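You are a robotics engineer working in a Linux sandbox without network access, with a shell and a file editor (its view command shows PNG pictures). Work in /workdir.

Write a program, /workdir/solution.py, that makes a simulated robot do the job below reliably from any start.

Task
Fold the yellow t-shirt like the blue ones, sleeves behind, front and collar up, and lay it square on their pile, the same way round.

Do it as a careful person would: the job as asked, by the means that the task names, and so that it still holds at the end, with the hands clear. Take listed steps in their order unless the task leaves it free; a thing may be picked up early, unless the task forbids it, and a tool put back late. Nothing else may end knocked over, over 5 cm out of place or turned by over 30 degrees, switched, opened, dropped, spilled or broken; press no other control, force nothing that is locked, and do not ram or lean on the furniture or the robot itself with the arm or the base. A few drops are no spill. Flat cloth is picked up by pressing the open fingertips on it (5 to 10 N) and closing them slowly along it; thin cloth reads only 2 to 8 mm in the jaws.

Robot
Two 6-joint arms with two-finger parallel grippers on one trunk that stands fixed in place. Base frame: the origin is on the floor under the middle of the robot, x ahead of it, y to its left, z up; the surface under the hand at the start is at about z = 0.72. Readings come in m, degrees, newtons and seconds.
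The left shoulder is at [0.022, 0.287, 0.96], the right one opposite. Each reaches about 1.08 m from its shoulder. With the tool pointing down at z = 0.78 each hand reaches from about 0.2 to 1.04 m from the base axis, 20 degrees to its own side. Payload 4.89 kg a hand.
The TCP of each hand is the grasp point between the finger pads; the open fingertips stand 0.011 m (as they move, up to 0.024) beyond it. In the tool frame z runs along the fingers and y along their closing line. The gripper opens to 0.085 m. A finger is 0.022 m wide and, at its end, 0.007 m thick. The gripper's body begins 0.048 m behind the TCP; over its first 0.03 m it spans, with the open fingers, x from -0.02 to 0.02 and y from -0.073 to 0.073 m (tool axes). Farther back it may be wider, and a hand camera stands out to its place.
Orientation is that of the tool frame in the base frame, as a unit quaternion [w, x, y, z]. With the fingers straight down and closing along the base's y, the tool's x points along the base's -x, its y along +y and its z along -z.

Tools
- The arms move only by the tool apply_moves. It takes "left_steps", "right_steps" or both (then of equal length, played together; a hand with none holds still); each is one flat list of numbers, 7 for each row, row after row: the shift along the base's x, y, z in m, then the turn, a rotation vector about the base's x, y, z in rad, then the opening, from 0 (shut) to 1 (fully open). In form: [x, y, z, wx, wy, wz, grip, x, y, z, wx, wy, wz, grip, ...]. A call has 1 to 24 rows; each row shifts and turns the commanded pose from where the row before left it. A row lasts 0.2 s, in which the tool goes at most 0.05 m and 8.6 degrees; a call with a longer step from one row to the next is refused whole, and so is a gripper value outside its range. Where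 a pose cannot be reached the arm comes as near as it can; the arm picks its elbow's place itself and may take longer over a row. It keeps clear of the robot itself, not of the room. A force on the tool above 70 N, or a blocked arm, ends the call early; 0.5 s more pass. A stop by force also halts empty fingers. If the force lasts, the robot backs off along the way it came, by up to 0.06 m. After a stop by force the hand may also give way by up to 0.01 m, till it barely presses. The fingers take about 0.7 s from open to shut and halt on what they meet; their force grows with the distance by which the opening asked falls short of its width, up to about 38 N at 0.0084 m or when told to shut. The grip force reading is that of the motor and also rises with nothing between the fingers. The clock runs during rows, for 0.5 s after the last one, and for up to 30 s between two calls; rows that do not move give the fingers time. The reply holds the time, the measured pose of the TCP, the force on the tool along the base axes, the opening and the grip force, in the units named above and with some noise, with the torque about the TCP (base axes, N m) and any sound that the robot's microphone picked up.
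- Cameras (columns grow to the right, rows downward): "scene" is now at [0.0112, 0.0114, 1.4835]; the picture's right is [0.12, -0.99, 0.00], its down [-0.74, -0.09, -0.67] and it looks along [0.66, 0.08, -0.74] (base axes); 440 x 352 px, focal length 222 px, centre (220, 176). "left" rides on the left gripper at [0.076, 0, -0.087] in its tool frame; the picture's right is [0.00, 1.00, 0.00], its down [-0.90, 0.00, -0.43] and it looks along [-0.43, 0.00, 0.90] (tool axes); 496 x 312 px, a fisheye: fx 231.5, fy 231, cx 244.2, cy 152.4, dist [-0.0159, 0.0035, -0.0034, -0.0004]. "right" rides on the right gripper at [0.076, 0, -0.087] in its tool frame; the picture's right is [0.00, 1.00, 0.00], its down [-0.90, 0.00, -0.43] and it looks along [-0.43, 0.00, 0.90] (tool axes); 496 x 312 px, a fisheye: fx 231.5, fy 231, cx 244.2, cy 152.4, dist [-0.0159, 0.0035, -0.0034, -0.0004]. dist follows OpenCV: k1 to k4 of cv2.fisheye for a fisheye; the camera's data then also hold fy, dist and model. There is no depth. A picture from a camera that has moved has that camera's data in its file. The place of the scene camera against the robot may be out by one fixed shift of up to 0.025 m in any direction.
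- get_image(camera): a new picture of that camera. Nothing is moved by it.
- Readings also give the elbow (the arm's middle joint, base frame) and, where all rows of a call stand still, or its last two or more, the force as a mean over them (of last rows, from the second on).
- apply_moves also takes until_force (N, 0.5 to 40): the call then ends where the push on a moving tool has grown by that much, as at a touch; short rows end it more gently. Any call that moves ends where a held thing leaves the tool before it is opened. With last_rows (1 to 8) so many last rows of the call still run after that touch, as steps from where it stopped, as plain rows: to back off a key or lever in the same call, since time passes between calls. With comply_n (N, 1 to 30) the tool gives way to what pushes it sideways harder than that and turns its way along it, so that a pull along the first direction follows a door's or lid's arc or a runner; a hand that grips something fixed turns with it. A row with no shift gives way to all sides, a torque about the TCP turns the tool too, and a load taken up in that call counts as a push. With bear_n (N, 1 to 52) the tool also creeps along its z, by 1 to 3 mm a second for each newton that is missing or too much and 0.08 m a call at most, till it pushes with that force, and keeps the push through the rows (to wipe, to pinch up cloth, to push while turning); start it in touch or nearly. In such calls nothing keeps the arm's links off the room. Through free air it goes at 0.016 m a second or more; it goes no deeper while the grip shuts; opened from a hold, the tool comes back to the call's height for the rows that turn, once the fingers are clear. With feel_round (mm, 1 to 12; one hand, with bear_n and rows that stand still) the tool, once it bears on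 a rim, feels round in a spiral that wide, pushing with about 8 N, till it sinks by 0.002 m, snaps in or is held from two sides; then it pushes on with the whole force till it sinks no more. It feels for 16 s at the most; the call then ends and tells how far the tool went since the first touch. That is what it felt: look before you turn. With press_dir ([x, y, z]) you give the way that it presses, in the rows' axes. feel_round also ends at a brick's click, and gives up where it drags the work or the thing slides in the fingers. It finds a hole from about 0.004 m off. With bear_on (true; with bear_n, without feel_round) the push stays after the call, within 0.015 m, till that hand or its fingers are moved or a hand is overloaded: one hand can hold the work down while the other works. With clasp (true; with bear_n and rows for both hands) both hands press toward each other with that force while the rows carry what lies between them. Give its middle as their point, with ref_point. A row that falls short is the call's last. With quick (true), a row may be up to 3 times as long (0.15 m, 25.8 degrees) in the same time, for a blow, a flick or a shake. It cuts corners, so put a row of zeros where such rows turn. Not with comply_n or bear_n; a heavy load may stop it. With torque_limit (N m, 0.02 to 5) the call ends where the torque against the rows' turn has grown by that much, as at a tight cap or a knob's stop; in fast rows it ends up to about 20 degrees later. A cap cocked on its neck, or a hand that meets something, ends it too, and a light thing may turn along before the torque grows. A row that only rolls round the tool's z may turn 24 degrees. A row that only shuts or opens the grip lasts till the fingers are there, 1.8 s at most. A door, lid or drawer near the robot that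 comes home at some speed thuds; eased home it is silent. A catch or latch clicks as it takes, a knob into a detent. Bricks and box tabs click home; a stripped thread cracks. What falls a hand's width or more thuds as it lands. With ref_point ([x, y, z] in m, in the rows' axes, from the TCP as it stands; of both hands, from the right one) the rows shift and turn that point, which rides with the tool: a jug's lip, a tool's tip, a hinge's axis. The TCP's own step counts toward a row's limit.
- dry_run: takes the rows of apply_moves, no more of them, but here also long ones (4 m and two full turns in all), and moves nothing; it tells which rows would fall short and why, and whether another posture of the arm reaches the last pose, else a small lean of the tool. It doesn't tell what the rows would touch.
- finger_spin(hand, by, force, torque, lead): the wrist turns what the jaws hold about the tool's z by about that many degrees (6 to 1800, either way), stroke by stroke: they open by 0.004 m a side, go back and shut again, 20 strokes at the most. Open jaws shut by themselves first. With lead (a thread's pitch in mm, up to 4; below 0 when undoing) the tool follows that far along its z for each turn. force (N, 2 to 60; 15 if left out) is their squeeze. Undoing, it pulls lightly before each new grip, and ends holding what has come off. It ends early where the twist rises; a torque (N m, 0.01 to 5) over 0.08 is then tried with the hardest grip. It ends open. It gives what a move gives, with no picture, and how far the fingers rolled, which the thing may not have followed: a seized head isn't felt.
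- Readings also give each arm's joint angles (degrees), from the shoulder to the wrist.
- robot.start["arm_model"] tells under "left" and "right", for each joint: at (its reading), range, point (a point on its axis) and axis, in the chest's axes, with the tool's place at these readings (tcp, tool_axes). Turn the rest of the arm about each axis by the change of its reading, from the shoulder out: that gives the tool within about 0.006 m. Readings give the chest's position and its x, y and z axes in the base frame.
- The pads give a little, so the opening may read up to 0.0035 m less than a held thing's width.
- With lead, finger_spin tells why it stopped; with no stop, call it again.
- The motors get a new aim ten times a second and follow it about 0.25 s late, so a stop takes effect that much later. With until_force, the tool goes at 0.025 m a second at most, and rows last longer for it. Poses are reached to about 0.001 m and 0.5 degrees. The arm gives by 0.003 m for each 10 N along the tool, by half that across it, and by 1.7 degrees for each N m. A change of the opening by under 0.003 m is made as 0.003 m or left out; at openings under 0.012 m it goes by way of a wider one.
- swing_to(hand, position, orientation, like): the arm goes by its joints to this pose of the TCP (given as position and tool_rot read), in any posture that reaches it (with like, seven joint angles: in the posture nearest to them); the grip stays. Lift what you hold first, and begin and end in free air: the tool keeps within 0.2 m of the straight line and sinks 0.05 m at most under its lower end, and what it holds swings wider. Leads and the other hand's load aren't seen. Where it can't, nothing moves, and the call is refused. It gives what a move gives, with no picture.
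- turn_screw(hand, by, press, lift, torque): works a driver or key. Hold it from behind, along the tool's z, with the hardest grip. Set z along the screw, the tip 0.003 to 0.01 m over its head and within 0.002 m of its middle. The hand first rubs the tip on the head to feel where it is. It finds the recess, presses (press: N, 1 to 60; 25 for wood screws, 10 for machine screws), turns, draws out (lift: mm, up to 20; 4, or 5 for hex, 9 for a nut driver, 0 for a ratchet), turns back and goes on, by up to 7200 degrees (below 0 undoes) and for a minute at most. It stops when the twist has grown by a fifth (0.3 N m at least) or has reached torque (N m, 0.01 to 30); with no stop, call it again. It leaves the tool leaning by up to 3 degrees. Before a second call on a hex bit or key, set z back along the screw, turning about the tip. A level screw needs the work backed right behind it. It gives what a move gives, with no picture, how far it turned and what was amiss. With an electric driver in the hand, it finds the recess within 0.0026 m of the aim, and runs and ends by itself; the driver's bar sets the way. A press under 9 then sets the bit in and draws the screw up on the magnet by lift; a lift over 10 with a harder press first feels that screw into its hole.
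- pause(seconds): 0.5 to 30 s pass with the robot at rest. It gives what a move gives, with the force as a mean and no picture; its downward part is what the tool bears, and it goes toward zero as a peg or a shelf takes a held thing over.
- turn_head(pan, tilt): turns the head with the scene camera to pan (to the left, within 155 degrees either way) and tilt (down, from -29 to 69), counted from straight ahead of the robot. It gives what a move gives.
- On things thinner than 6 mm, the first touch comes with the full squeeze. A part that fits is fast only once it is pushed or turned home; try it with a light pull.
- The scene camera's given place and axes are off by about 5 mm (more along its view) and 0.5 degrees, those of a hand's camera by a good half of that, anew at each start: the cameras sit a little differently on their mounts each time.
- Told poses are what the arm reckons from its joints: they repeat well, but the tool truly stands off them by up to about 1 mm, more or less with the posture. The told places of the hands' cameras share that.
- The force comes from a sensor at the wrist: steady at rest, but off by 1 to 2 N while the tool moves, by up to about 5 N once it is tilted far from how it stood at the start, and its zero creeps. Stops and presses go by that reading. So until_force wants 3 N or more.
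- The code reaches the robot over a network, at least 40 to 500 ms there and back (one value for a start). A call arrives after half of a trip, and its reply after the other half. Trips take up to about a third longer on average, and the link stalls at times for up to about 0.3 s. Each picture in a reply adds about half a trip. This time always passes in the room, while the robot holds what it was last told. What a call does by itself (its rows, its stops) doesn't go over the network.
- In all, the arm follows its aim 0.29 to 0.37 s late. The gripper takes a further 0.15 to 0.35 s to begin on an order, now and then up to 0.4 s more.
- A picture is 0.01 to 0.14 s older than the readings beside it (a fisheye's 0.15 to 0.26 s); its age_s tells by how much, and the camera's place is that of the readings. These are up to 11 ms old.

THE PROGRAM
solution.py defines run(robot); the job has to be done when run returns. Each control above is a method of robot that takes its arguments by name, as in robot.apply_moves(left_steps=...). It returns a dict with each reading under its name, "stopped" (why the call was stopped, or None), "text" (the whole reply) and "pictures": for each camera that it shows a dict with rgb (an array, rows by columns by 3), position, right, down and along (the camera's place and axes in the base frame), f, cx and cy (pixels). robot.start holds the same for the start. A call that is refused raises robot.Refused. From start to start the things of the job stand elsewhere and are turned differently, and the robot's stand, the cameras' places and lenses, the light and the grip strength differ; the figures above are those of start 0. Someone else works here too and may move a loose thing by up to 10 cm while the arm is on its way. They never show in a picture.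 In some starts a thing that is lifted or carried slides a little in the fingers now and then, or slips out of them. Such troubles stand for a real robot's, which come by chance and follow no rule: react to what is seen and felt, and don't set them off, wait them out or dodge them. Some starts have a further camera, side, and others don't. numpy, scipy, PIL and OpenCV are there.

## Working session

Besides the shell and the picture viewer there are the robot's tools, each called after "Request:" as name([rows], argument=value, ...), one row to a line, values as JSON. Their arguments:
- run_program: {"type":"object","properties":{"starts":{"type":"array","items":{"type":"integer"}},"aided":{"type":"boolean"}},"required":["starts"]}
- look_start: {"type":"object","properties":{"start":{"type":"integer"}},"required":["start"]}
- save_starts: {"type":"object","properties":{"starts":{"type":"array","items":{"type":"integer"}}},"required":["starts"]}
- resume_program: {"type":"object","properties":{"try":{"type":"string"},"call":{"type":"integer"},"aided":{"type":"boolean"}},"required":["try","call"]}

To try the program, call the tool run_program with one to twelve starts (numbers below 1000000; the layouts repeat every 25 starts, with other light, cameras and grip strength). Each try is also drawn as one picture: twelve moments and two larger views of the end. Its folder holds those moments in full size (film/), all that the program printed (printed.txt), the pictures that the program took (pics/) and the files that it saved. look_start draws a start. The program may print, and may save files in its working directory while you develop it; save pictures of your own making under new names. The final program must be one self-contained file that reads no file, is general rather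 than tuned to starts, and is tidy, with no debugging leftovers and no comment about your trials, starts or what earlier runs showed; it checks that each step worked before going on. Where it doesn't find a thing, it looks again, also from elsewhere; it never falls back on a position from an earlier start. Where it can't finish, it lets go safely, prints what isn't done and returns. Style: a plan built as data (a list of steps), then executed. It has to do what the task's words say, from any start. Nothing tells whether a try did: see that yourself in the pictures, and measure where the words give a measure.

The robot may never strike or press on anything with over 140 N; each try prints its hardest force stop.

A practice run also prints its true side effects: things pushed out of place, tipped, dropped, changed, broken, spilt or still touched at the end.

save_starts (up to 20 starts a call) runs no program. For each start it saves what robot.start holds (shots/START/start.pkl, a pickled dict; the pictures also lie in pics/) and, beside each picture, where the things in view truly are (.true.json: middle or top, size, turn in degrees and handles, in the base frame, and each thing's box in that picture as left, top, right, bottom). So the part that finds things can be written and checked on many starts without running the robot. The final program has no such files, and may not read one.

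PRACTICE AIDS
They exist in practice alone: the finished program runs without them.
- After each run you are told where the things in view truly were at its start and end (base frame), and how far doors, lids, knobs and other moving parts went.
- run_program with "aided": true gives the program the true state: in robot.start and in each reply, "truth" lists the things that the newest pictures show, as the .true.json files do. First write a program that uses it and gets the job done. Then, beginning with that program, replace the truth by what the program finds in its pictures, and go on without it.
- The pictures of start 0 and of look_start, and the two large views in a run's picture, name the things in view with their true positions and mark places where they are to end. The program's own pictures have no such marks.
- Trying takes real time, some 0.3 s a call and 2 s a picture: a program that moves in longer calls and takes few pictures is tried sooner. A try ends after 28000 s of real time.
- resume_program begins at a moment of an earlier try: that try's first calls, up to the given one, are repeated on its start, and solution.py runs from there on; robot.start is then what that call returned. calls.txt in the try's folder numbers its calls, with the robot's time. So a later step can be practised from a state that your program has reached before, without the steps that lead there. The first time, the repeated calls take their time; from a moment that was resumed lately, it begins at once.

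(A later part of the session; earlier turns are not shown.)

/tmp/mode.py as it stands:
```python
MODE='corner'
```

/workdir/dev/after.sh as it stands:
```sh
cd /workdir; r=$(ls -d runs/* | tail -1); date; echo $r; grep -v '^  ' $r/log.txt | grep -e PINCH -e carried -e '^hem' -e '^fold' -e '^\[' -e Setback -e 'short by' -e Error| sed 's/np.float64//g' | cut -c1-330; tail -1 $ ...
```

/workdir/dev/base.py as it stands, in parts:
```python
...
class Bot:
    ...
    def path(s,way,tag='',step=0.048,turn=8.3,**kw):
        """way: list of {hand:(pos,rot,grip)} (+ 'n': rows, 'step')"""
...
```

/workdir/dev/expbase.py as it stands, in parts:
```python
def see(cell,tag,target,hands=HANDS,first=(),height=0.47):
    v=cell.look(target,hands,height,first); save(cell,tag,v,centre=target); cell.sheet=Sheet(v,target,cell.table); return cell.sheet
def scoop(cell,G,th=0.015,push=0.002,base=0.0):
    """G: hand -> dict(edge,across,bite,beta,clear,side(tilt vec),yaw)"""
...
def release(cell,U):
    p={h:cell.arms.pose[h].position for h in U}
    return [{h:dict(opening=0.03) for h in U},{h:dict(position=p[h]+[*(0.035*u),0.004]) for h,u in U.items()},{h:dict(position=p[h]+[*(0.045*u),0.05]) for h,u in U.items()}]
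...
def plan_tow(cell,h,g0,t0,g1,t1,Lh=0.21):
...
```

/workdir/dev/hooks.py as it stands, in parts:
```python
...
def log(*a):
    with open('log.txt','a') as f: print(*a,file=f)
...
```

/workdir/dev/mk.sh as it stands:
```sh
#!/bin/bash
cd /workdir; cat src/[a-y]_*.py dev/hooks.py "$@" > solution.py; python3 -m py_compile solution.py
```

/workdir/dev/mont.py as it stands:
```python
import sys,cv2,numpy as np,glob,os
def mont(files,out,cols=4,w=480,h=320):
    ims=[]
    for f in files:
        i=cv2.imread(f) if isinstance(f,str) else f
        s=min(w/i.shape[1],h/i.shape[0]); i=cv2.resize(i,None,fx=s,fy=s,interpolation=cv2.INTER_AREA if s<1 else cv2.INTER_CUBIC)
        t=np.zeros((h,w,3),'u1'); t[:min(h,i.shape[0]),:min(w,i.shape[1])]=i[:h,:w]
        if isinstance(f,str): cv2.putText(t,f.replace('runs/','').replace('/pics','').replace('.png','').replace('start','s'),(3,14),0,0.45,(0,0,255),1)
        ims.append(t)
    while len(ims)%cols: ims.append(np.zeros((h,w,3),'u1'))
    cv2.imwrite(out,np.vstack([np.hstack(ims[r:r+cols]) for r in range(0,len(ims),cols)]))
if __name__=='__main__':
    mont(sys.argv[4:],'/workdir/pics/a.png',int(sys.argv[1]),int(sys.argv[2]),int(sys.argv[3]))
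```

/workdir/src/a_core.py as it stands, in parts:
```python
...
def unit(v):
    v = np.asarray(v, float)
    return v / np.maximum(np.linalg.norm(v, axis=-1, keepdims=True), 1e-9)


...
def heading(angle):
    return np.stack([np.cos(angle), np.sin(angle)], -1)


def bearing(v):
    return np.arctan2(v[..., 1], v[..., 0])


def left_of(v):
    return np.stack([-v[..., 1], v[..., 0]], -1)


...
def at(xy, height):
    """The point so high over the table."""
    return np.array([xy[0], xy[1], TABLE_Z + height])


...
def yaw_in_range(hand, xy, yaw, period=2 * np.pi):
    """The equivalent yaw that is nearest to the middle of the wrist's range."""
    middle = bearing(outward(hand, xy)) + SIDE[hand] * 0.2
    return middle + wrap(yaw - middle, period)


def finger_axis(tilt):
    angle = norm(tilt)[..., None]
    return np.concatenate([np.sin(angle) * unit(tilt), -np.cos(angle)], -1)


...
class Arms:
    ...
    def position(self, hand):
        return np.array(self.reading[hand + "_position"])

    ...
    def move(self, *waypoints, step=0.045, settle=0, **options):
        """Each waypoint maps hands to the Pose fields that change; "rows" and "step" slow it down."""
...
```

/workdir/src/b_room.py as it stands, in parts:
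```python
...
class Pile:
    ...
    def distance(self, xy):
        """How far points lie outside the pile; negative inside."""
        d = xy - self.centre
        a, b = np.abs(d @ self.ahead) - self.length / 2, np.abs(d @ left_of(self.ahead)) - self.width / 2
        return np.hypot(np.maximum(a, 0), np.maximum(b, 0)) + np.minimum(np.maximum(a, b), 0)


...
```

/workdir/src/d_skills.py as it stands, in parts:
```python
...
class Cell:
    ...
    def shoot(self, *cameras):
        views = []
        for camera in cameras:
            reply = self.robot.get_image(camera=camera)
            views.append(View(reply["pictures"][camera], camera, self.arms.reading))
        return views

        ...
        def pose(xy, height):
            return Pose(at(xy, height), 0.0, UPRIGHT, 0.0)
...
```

View /workdir/pics/a.png

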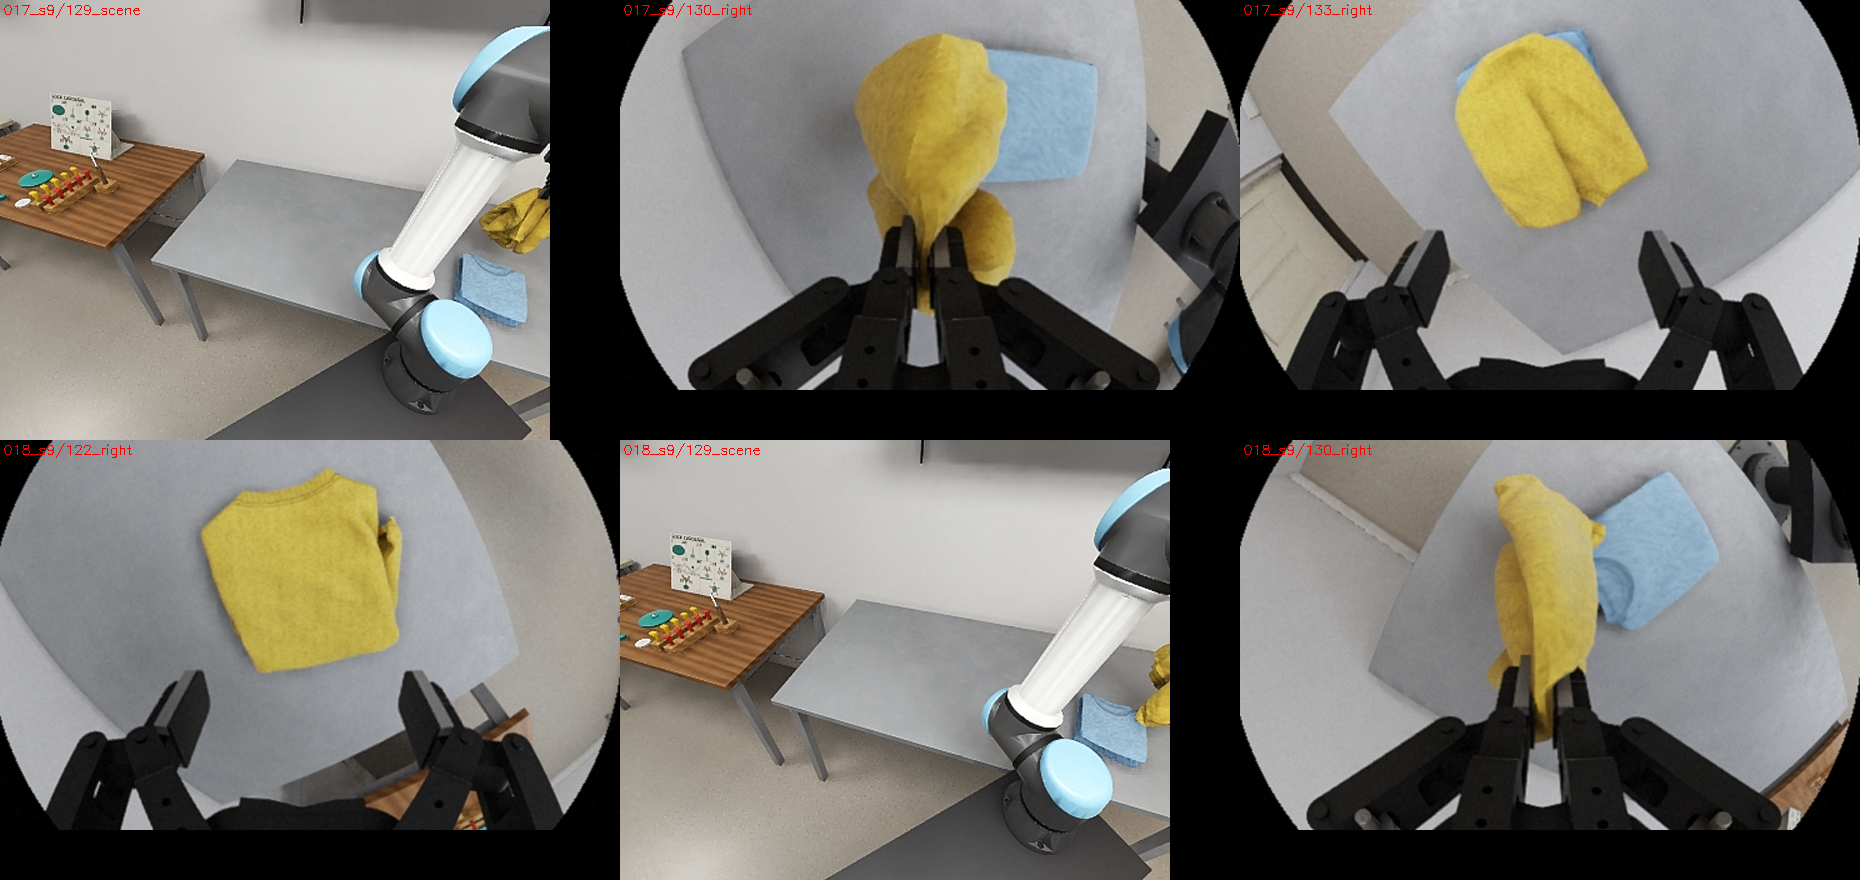

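View /workdir/runs/018_start9/film.png

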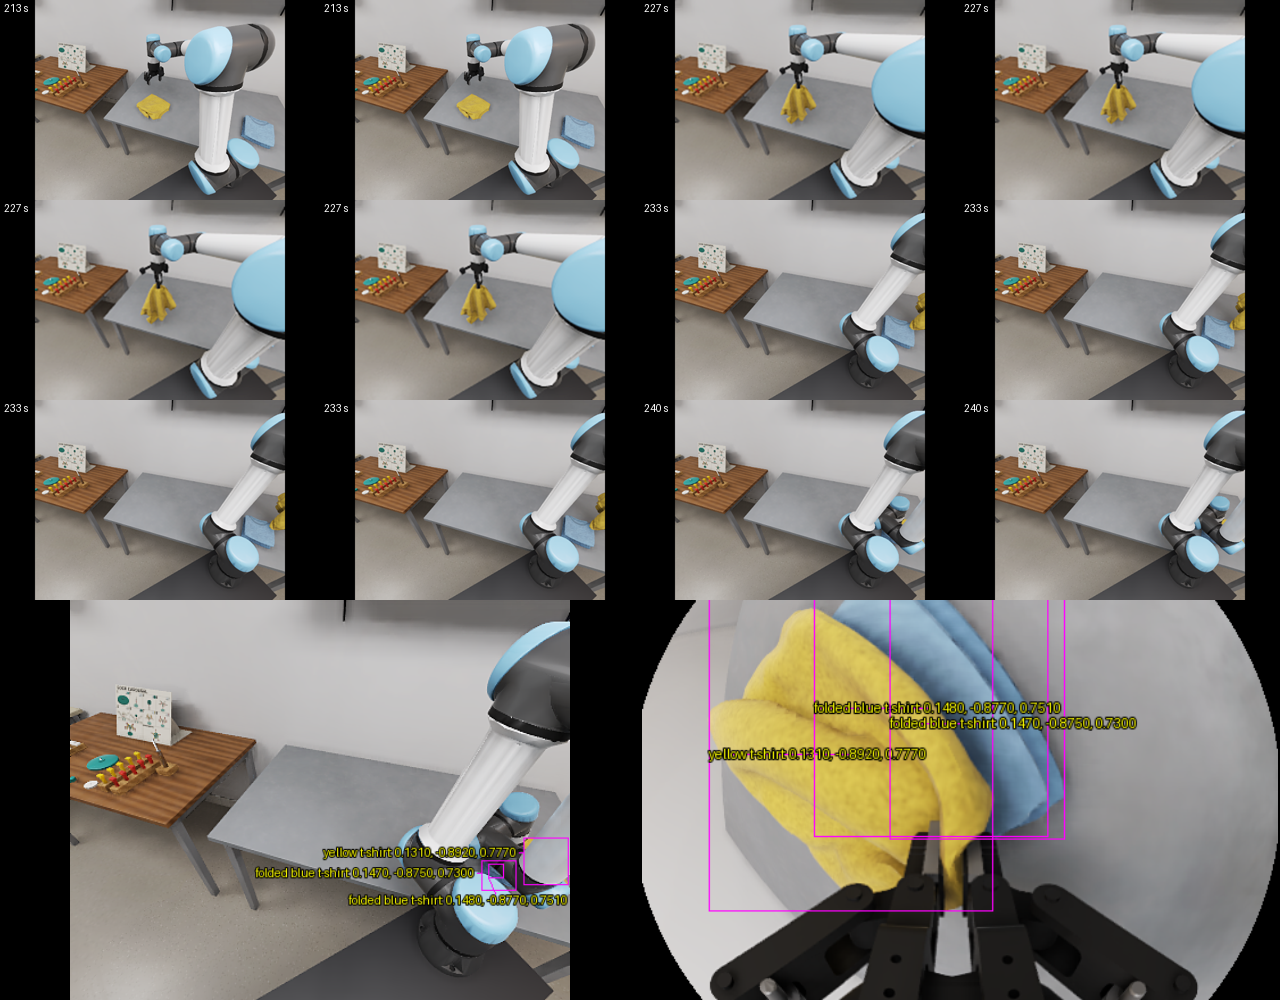

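```bash
cd /workdir; cat > dev/exp8.py <<'EOF'
def body(cell,a,robot):
    N=np.array([0.828,-0.247]); ah=unit(N-np.array([0.469,-0.415])); o=N+0.012*ah+0.004*-left_of(ah); lf=left_of(ah)
    P=lambda x,y:o+x*lf-y*ah
    h='right'; pl=cell.pile
    if MODE=='mid':
        e=P(-0.012,0.04); d=ah; bite=0.045; d1=-left_of(pl.ahead); g1=pl.centre+(0.12-0.035)*d1; Lh=0.16
    else:
        e=P(-0.11,0.052); d=unit(e-P(-0.012,0.17)); bite=0.045; d1=unit(-0.229*pl.ahead-0.189*left_of(pl.ahead)); g1=pl.centre+(0.148-0.04)*d1; Lh=0.21
    g0=scoop(cell,{h:dict(edge=e,across=-d,bite=bite,beta=7,yaw=yaw_in_range(h,e,bearing(d)+np.pi/2))},th=0.03)[h]
    g,th,tot=plan_tow(cell,h,g0,bearing(d),g1,bearing(d1),Lh)
    s=np.linspace(tot,0,len(g)); up=np.maximum.accumulate(np.clip((0.16-pl.distance(g))/0.13,0,1))
    z=0.022+(pl.height+np.minimum(H0,0.012+1.7*s)-0.022)*up
    y0=a.pose[h].yaw; lean=0.2
    W=[{h:dict(position=at(g[i],z[i])-0.024*finger_axis(-lean*min(1,i/4)*heading(th[i])),yaw=y0+th[i]-th[0],tilt=-lean*min(1,i/4)*heading(th[i]))} for i in range(1,len(g))]
    a.move(*W[:-11])
    for part in (W[-11:-7],W[-7:-3],W[-3:]):
        a.move(*part); cell.shoot('scene'); log('[blue',a.position(h),[(v['centre'][:2],v['yaw']) for k,v in robot.truth.items() if 'pile' in k])
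    see(cell,'placed',pl.centre,[h],release(cell,{h:d1}),height=0.40)
EOF
echo "MODE='mid';H0=0.09" > /tmp/mode.py; dev/mk.sh dev/expbase.py dev/exp8.py /tmp/mode.py
```

```text
(no output)
```

Request:
resume_program(try="015_start9", call=90, aided=true)

```text
start 9: the program ran to its end; ended at 245 s after 13 calls; force stops 0; side effects: none; picture: runs/019_start9/film.png
truly, at the start (base frame, m): yellow t-shirt middle [0.36, -0.562, 0.745], its own corners (two of the hem, then the upper outer ends) [[0.313, -0.514, 0.722], [0.341, -0.578, 0.747], [0.403, -0.491, 0.721], [0.289, -0.599, 0.721]], the middle of its top edge [0.461, -0.564, 0.721], 21% lying open
truly, at the end (base frame, m): yellow t-shirt middle [0.149, -0.886, 0.776], its own corners (two of the hem, then the upper outer ends) [[0.271, -0.927, 0.76], [0.169, -0.774, 0.763], [0.2, -0.859, 0.771], [0.19, -0.835, 0.766]], the middle of its top edge [0.238, -0.833, 0.743], 30% lying open; folded blue t-shirt middle [0.147, -0.877, 0.751], turned -149.0 degrees; folded blue t-shirt middle [0.147, -0.875, 0.73], turned -151.0 degrees
wall 241
```

```bash
cd /workdir; bash dev/after.sh; echo "MODE='corner';H0=0.11" > /tmp/mode.py; dev/mk.sh dev/expbase.py dev/exp8.py /tmp/mode.py
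```

```text
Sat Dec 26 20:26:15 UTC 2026
runs/019_start9
PINCH [(0.0068, [-0.7, 2.1, 10.2])]
[plan 2.6337364064625617 72.37510876196714 -3.0352367208966173
[blue [ 0.251 -0.828  0.876] [([0.147, -0.875], -151.0), ([0.148, -0.877], -149.0)]
[blue [ 0.144 -0.875  0.875] [([0.147, -0.875], -151.0), ([0.148, -0.877], -149.0)]
[blue [ 0.071 -0.922  0.797] [([0.147, -0.875], -151.0), ([0.148, -0.877], -149.0)]
103 244.3 s get_image
```

Request:
resume_program(try="015_start9", call=90, aided=true)

```text
start 9: the program ran to its end; ended at 243 s after 13 calls; force stops 0; side effects: none; picture: runs/020_start9/film.png
truly, at the start (base frame, m): yellow t-shirt middle [0.36, -0.562, 0.745], its own corners (two of the hem, then the upper outer ends) [[0.313, -0.514, 0.722], [0.341, -0.578, 0.747], [0.403, -0.491, 0.721], [0.289, -0.599, 0.721]], the middle of its top edge [0.461, -0.564, 0.721], 21% lying open
truly, at the end (base frame, m): yellow t-shirt middle [0.14, -0.91, 0.77], its own corners (two of the hem, then the upper outer ends) [[0.239, -1.01, 0.725], [0.187, -0.841, 0.763], [0.179, -0.897, 0.779], [0.211, -0.88, 0.763]], the middle of its top edge [0.256, -0.862, 0.759], 36% lying open; folded blue t-shirt middle [0.147, -0.877, 0.751], turned -149.0 degrees; folded blue t-shirt middle [0.147, -0.875, 0.73], turned -151.0 degrees
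wall 224
```

```bash
cd /workdir; bash dev/after.sh; python3 - <<'EOF'
import sys,glob,cv2; sys.path.insert(0,'dev')
from mont import mont
ims=[]
for r in sorted(glob.glob('runs/*'))[-2:]:
    fs=sorted(glob.glob(r+'/pics/*.png'))[-4:]
    ims+=[cv2.imread(f)[140:330,250:440] if 'scene' in f else cv2.imread(f)[0:260,110:370] for f in fs]
mont(ims,'pics/a.png',4,440,440)
EOF
```

```text
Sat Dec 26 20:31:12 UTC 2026
runs/020_start9
PINCH [(0.0068, [-0.8, -0.1, 12.8])]
[plan 0.9820176592194054 39.35857627055153 -0.9024854934620655
[blue [ 0.222 -0.945  0.896] [([0.148, -0.877], -149.0), ([0.147, -0.875], -151.0)]
[blue [ 0.114 -0.892  0.895] [([0.148, -0.877], -149.0), ([0.147, -0.875], -151.0)]
[blue [ 0.041 -0.84   0.798] [([0.147, -0.877], -149.0), ([0.147, -0.875], -151.0)]
103 242.5 s get_image
```

View /workdir/pics/a.png

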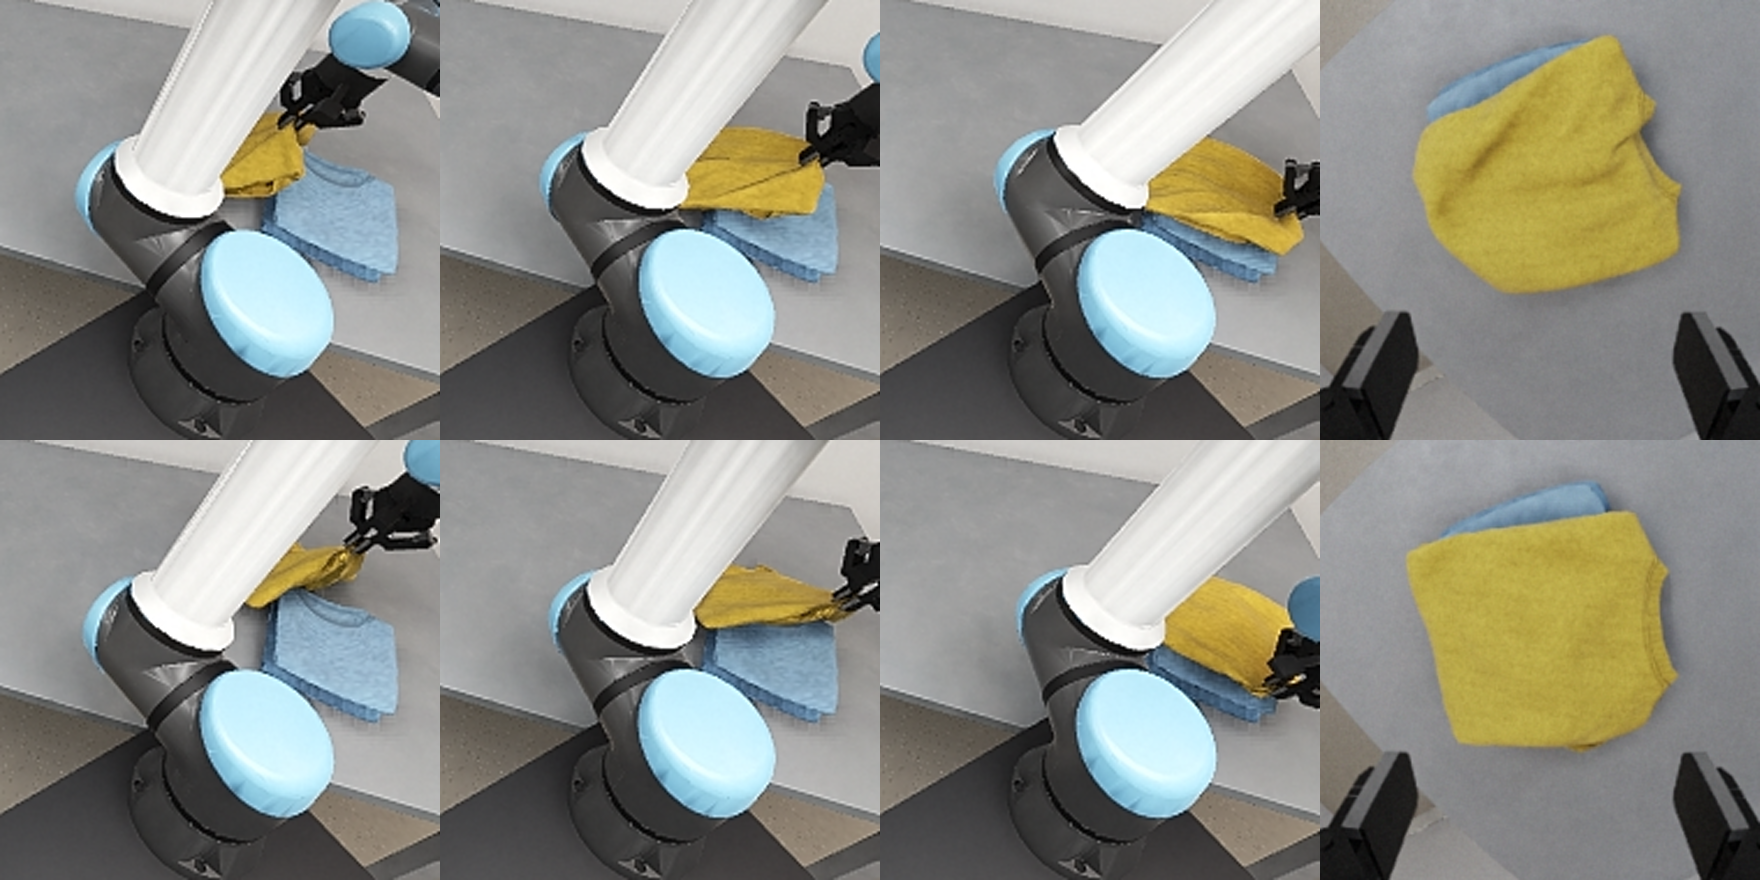

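```bash
cd /workdir && wc -l src/* dev/*.py && cat src/a_core.py
```

```text
  380 src/a_core.py
  113 src/b_room.py
   39 src/c_sheet.py
  200 src/d_skills.py
  109 dev/base.py
   96 dev/exp1.py
   60 dev/exp2.py
   27 dev/exp3.py
   12 dev/exp4.py
   21 dev/exp5.py
   10 dev/exp6.py
   18 dev/exp7.py
   18 dev/exp8.py
   58 dev/expbase.py
   27 dev/hooks.py
   14 dev/lib.py
   54 dev/mock.py
   13 dev/mont.py
   14 dev/sheets.py
   10 dev/strip.py
   18 dev/t_feas.py
   22 dev/t_lay.py
   13 dev/t_table.py
 1346 total
"""Fold the yellow t-shirt like the blue ones and lay it square on their pile."""
from dataclasses import dataclass, replace

import cv2
import numpy as np
from scipy import ndimage, optimize
from scipy.spatial.transform import Rotation

HANDS = ("left", "right")
SIDE = {"left": 1.0, "right": -1.0}
OTHER = {"left": "right", "right": "left"}
TABLE_Z = 0.72
FULL_OPEN = 0.085


class Setback(Exception):
    """A step did not have the effect that it was meant to have."""


# ---------------------------------------------------------------- plane geometry

def unit(v):
    v = np.asarray(v, float)
    return v / np.maximum(np.linalg.norm(v, axis=-1, keepdims=True), 1e-9)


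def norm(v):
    return np.linalg.norm(v, axis=-1)


def heading(angle):
    return np.stack([np.cos(angle), np.sin(angle)], -1)


def bearing(v):
    return np.arctan2(v[..., 1], v[..., 0])


def left_of(v):
    return np.stack([-v[..., 1], v[..., 0]], -1)


def wrap(angle, period=2 * np.pi):
    return (angle + period / 2) % period - period / 2


def at(xy, height):
    """The point so high over the table."""
    return np.array([xy[0], xy[1], TABLE_Z + height])


# ---------------------------------------------------------------- kinematics

UPPER_ARM, FOREARM, WRIST_SIDE, WRIST_OUT, HAND_LENGTH = 0.425, 0.392, 0.134, 0.0997, 0.2422
BASE = {hand: np.array([0.06, 0.42 * SIDE[hand], 0.96]) for hand in HANDS}
LONGEST, SHORTEST = UPPER_ARM + FOREARM - 0.022, 0.20
POINTING_DOWN = Rotation.from_quat([0, 1, 0, 0])


def arm_plane(hand, wrist):
    """The level axes along and across the plane in which the arm bends."""
    d = wrist[..., :2] - BASE[hand][:2]
    along = heading(bearing(d) + SIDE[hand] * np.arcsin(np.minimum(WRIST_SIDE / norm(d), 1.0)))
    flat = np.zeros_like(along[..., :1])
    return np.concatenate([along, flat], -1), np.concatenate([left_of(along), flat], -1)


def stretch(hand, position, axis):
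    """How far the end of the forearm is from the shoulder at this pose."""
    wrist = position - HAND_LENGTH * axis
    along, across = arm_plane(hand, wrist)
    end = wrist - WRIST_OUT * unit(np.cross(axis, across)) - BASE[hand]
    return np.hypot((end * along).sum(-1), end[..., 2])


def outward(hand, xy):
    return unit(np.asarray(xy)[..., :2] - BASE[hand][:2])


def lean_needed(hand, xy, height):
    """The least lean of the fingers, away from the arm's base, that reaches points at this height (pi: none does)."""
    radii, leans = np.arange(0.16, 1.2, 0.01), np.radians(np.arange(0, 61, 1.5))
    leans = np.concatenate([leans, -leans[1:20]])
    points = np.array([at(BASE[hand][:2] + [radius, 0], height) for radius in radii])[:, None]
    length = stretch(hand, points, finger_axis(np.outer(leans, [1, 0])))
    fits = (length < LONGEST) & (length > SHORTEST)
    least = np.where(fits.any(-1), np.abs(leans[fits.argmax(-1)]), np.pi)
    return np.interp(norm(np.asarray(xy) - BASE[hand][:2]), radii, least)


def tip_standoff(opening):
    """How far the fingertips stand beyond the TCP; the fingers swing on an arc."""
    return 0.011 + 0.057 * (np.sqrt(1 - (opening / 0.114 - 0.087) ** 2) - 0.755)


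@dataclass
class Pose:
    """At yaw 0 the hand's camera looks ahead; tilt is the level vector (rad) that the fingers lean towards."""
    position: np.ndarray
    yaw: float
    tilt: np.ndarray
    opening: float

    def rotation(self):
        lean = Rotation.from_rotvec([self.tilt[1], -self.tilt[0], 0])
        return lean * Rotation.from_rotvec([0, 0, self.yaw]) * POINTING_DOWN

    def towards(self, other, share):
        return Pose(*(a + share * (b - a) for a, b in zip(vars(self).values(), vars(other).values())))


def within_reach(hand, pose):
    """The same pose, leaning as much more as the arm needs to get there."""
    out = outward(hand, pose.position)
    extra = np.radians(np.arange(0, 60, 0.5))
    extra = np.concatenate([extra, -extra[1:60]])
    tilts = pose.tilt + extra[:, None] * out
    length = stretch(hand, pose.position, finger_axis(tilts))
    excess = np.maximum(np.maximum(length - LONGEST, SHORTEST - length), 0)
    return replace(pose, tilt=tilts[excess.argmin()])


def yaw_in_range(hand, xy, yaw, period=2 * np.pi):
    """The equivalent yaw that is nearest to the middle of the wrist's range."""
    middle = bearing(outward(hand, xy)) + SIDE[hand] * 0.2
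    return middle + wrap(yaw - middle, period)


def finger_axis(tilt):
    angle = norm(tilt)[..., None]
    return np.concatenate([np.sin(angle) * unit(tilt), -np.cos(angle)], -1)


def arm_links(hand, tcp, axis):
    """The arm up to the gripper as (end, end, radius) capsules, with the elbow up."""
    base, up = BASE[hand], np.array([0.0, 0.0, 1.0])
    wrist = tcp - HAND_LENGTH * axis
    along, across = arm_plane(hand, wrist)
    inward = -SIDE[hand] * across
    corner = wrist - WRIST_OUT * unit(np.cross(axis, across))
    forearm_end = corner - WRIST_SIDE * inward
    x, z = (forearm_end - base) @ along, forearm_end[2] - base[2]
    span = np.hypot(x, z)
    rise = np.arctan2(z, x) + np.arccos(min(1.0, (UPPER_ARM ** 2 + span ** 2 - FOREARM ** 2) / (2 * UPPER_ARM * span)))
    elbow = base + UPPER_ARM * (np.cos(rise) * along + np.sin(rise) * up)
    return [(base - 0.17 * up, base, 0.08), (base, base + 0.15 * inward, 0.08),
            (base + 0.138 * inward, elbow + 0.138 * inward, 0.065), (elbow + 0.14 * inward, elbow, 0.08),
            (elbow, forearm_end, 0.055), (forearm_end, corner, 0.06), (corner, wrist, 0.06),
            (wrist - 0.02 * axis, tcp - 0.09 * axis, 0.055)]


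def arm_outline(reading, hand):
    """The whole arm, with its gripper and camera, as capsules."""
    w, x, y, z = reading[hand + "_tool_rot"]
    ex, ey, ez = Rotation.from_quat([x, y, z, w]).as_matrix().T
    tcp, gap = np.array(reading[hand + "_position"]), reading[hand + "_opening"] / 2 + 0.005
    return arm_links(hand, tcp, ez) + [
        (tcp - 0.07 * ez - 0.045 * ey, tcp - 0.07 * ez + 0.045 * ey, 0.04),
        (tcp - 0.1 * ez, tcp - 0.095 * ez + 0.076 * ex, 0.03),
        *((tcp - 0.05 * ez + side * ey, tcp + 0.012 * ez + side * ey, 0.018) for side in (-gap, gap))]


def arm_gap(poses):
    """The air between the two arms at these poses."""
    beads = []
    for hand in HANDS:
        pose = within_reach(hand, poses[hand])
        axis = finger_axis(pose.tilt)
        parts = arm_links(hand, pose.position, axis) + [(pose.position - 0.09 * axis, pose.position - 0.05 * axis, 0.075)]
        beads.append(np.array([[*(a + share * (b - a)), radius] for a, b, radius in parts
                               for share in np.linspace(0, 1, 2 + int(norm(b - a) / 0.06))]))
    a, b = beads[0][:, None], beads[1]
    return (norm(a[..., :3] - b[:, :3]) - a[..., 3] - b[:, 3]).min()


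# ---------------------------------------------------------------- motion

class Arms:
    """Moves the two hands through waypoints and keeps the newest readings."""

    def __init__(self, robot):
        self.robot = robot
        self.reading = robot.start
        self.pose = {}
        for hand in HANDS:
            width = self.reading[hand + "_opening"]
            self.pose[hand] = self.measured(hand, 0.0 if width < 0.015 else min(width, FULL_OPEN))

    def position(self, hand):
        return np.array(self.reading[hand + "_position"])

    def rotation(self, hand):
        w, x, y, z = self.reading[hand + "_tool_rot"]
        return Rotation.from_quat([x, y, z, w])

    def measured(self, hand, opening):
        axis = self.rotation(hand).apply([0, 0, 1])
        pose = Pose(self.position(hand), 0.0, unit(axis[:2]) * np.arccos(np.clip(-axis[2], -1, 1)), opening)
        yaw = (pose.rotation().inv() * self.rotation(hand)).as_rotvec()[2]
        return replace(pose, yaw=yaw_in_range(hand, pose.position, -yaw))

    def holds(self, hand):
        return self.pose[hand].opening == 0 and self.reading[hand + "_opening"] > 0.0008

    def move(self, *waypoints, step=0.045, settle=0, **options):
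        """Each waypoint maps hands to the Pose fields that change; "rows" and "step" slow it down."""
        quick = step > 0.05
        hands = [hand for hand in HANDS if any(hand in point for point in waypoints)]
        track = {hand: [] for hand in hands}
        now = dict(self.pose)
        for point in waypoints:
            goal = {hand: replace(now[hand], **point.get(hand, {})) for hand in hands}
            count = point.get("rows", 1)
            for hand in hands:
                a, b = within_reach(hand, now[hand]), within_reach(hand, goal[hand])
                turn = np.hypot(b.yaw - a.yaw, norm(b.tilt - a.tilt))
                count = max(count, norm(b.position - a.position) / point.get("step", step),
                            turn / (0.28 if quick else 0.13))
            count = int(np.ceil(count))
            for hand in hands:
                track[hand] += [within_reach(hand, now[hand].towards(goal[hand], (i + 1) / count))
                                for i in range(count)]
            now.update(goal)
        for hand in hands:
            track[hand] += track[hand][-1:] * settle
        stopped = self.play(track, quick, options)
        for hand in hands:
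            missed = norm(self.position(hand) - now[hand].position) > 0.012
            self.pose[hand] = self.measured(hand, now[hand].opening) if missed else now[hand]
            if stopped and not missed:
                self.pose[hand] = replace(now[hand], position=self.position(hand))
            if missed and not (stopped and "until_force" in options):
                raise Setback(f"the {hand} hand did not get where it was sent")
        return stopped

    def press(self, openings, force):
        """Go through these openings while the fingertips bear down with this force."""
        steps = {hand + "_steps": [v for width in widths for v in (0, 0, 0, 0, 0, 0, width / FULL_OPEN)]
                 for hand, widths in openings.items()}
        self.reading = self.robot.apply_moves(**steps, bear_n=force)
        for hand, widths in openings.items():
            self.pose[hand] = replace(self.pose[hand], position=self.position(hand), opening=widths[-1])

    def play(self, track, quick, options):
        longest, widest = (0.14, 0.42) if quick else (0.049, 0.147)
        last = {hand: (self.position(hand), self.rotation(hand)) for hand in track}
        rows = {hand: [] for hand in track}
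        for poses in zip(*track.values()):
            steps = {}
            for hand, pose in zip(track, poses):
                shift, turn = pose.position - last[hand][0], (pose.rotation() * last[hand][1].inv()).as_rotvec()
                steps[hand], last[hand] = (shift, turn, pose.opening), (pose.position, pose.rotation())
            parts = max(int(max(norm(s) / longest, norm(t) / widest)) + 1 for s, t, _ in steps.values())
            for hand, (shift, turn, opening) in steps.items():
                rows[hand] += [[*shift / parts, *turn / parts, np.clip(opening / FULL_OPEN, 0, 1)]] * parts
        if quick:
            options = dict(options, quick=True)
        for first in range(0, len(next(iter(rows.values()))), 24):
            steps = {hand + "_steps": [float(v) for row in rows[hand][first:first + 24] for v in row]
                     for hand in rows}
            self.reading = self.robot.apply_moves(**steps, **options)
            if self.reading["stopped"]:
                break
        return self.reading["stopped"]


# ---------------------------------------------------------------- cameras

OWN_FINGERS = np.array([(25, 312), (60, 228), (108, 226), (130, 188), (165, 179), (176, 212), (160, 275),
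                        (328, 275), (311, 212), (322, 179), (358, 188), (380, 226), (428, 228), (465, 312)])


def project(picture, points):
    """Pixel columns and rows of points given in the base frame."""
    d = points - np.asarray(picture["position"])
    x, y, z = (d @ np.asarray(picture[axis]) for axis in ("right", "down", "along"))
    if picture.get("model") == "fisheye":
        radius = np.hypot(x, y) + 1e-9
        angle = np.arctan2(radius, z)
        scale = angle * np.polyval([*picture["dist"][::-1], 1.0], np.minimum(angle, 1.4) ** 2) / radius
    else:
        scale = 1 / np.maximum(z, 1e-3)
    return picture["cx"] + picture["f"] * x * scale, picture["cy"] + picture.get("fy", picture["f"]) * y * scale


def rays(picture, u, v):
    """Unit directions in the base frame through these pixels."""
    x, y = (u - picture["cx"]) / picture["f"], (v - picture["cy"]) / picture.get("fy", picture["f"])
    z = np.ones_like(x)
    if picture.get("model") == "fisheye":
        radius = np.hypot(x, y) + 1e-9
        z = radius / np.tan(radius / np.polyval([*picture["dist"][::-1], 1.0], radius ** 2))
    return unit(np.stack([x, y, z], -1) @ np.array([picture["right"], picture["down"], picture["along"]]))


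def unobstructed(picture, camera, reading):
    """The pixels that show the room rather than the robot or the lens's rim."""
    height, width = picture["rgb"].shape[:2]
    u, v = np.meshgrid(np.arange(1.5, width, 4), np.arange(1.5, height, 4))
    sight = rays(picture, u, v)
    parts = [part for hand in HANDS for part in arm_outline(reading, hand)[:5 if hand == camera else None]]
    parts += [(np.array([x, -0.55, 0.78]), np.array([x, 0.55, 0.78]), 0.05) for x in (0.02, 0.1, 0.17)]
    clear = np.ones(u.shape, bool)
    for a, b, radius in parts:
        beads = a - picture["position"] + np.linspace(0, 1, 2 + int(2 * norm(b - a) / radius))[:, None] * (b - a)
        clear &= (sight @ beads.T < np.sqrt(np.maximum(norm(beads) ** 2 - radius ** 2, 1e-4))).all(-1)
    if camera in HANDS:
        clear &= np.hypot(u - picture["cx"], v - picture["cy"]) < 242
    clear = cv2.resize(clear.astype(np.uint8), (width, height), interpolation=cv2.INTER_NEAREST)
    if camera in HANDS:
        cv2.fillPoly(clear, [OWN_FINGERS], 0)
    return cv2.erode(clear, np.ones((5, 5), np.uint8), borderValue=0)


@dataclass
class Grid:
    """A square map of the table's plane; its rows run against `ahead`, its columns to the right of it."""
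    centre: np.ndarray
    half: float
    cell: float
    ahead: tuple = (1.0, 0.0)

    def __post_init__(self):
        self.size = int(round(2 * self.half / self.cell))
        self.axes = np.stack([-left_of(np.asarray(self.ahead)), -np.asarray(self.ahead)])
        self.xy = self.place(np.stack(np.meshgrid(np.arange(self.size), np.arange(self.size)), -1))

    def place(self, pixels):
        return self.centre[:2] + (pixels - (self.size - 1) / 2) * self.cell @ self.axes

    def pixel(self, xy):
        return (xy - self.centre[:2]) @ self.axes.T / self.cell + (self.size - 1) / 2

    def sample(self, image, xy):
        pixels = self.pixel(np.asarray(xy))
        return ndimage.map_coordinates(image, [pixels[..., 1].ravel(), pixels[..., 0].ravel()], output=float,
                                       order=1, mode="nearest").reshape(pixels.shape[:-1])


class View:
    """A picture, and which part of it the robot leaves free."""

    def __init__(self, picture, camera, reading):
        self.picture, self.camera = picture, camera
        self.clear = unobstructed(picture, camera, reading)

    def flattened(self, grid, height):
        """The picture as seen from straight above, for things at this height: colours and validity."""
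        points = np.dstack([grid.xy, np.full(grid.xy.shape[:2], TABLE_Z + height)])
        u, v = (a.astype(np.float32) for a in project(self.picture, points))
        return (cv2.remap(self.picture["rgb"], u, v, cv2.INTER_CUBIC).astype(np.float32),
                cv2.remap(self.clear, u, v, cv2.INTER_NEAREST) > 0)

    def sharpness(self, xy):
        """Pixels per metre of table, along the worse direction."""
        eye = np.asarray(self.picture["position"])
        height = eye[2] - TABLE_Z
        return self.picture["f"] * height / (norm(xy - eye[:2]) ** 2 + height ** 2)


def yellowness(rgb):
    r, g, b = np.moveaxis(rgb.astype(np.float32), -1, 0)
    return 2 * (np.minimum(r, g) - b) / (r + g + 20) * (g > 0.66 * r) * (g < 1.2 * r)


def blueness(rgb):
    r, _, b = np.moveaxis(rgb.astype(np.float32), -1, 0)
    return 2 * (b - r) / (r + b + 20)


def largest_blob(mask):
    count, labels, stats, _ = cv2.connectedComponentsWithStats(mask.astype(np.uint8))
    return labels == 1 + stats[1:, cv2.CC_STAT_AREA].argmax() if count > 1 else np.zeros(mask.shape, bool)


def opened(mask, cells):
    disc = cv2.getStructuringElement(cv2.MORPH_ELLIPSE, (cells, cells))
    return cv2.morphologyEx(mask.astype(np.uint8), cv2.MORPH_OPEN, disc) > 0
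```

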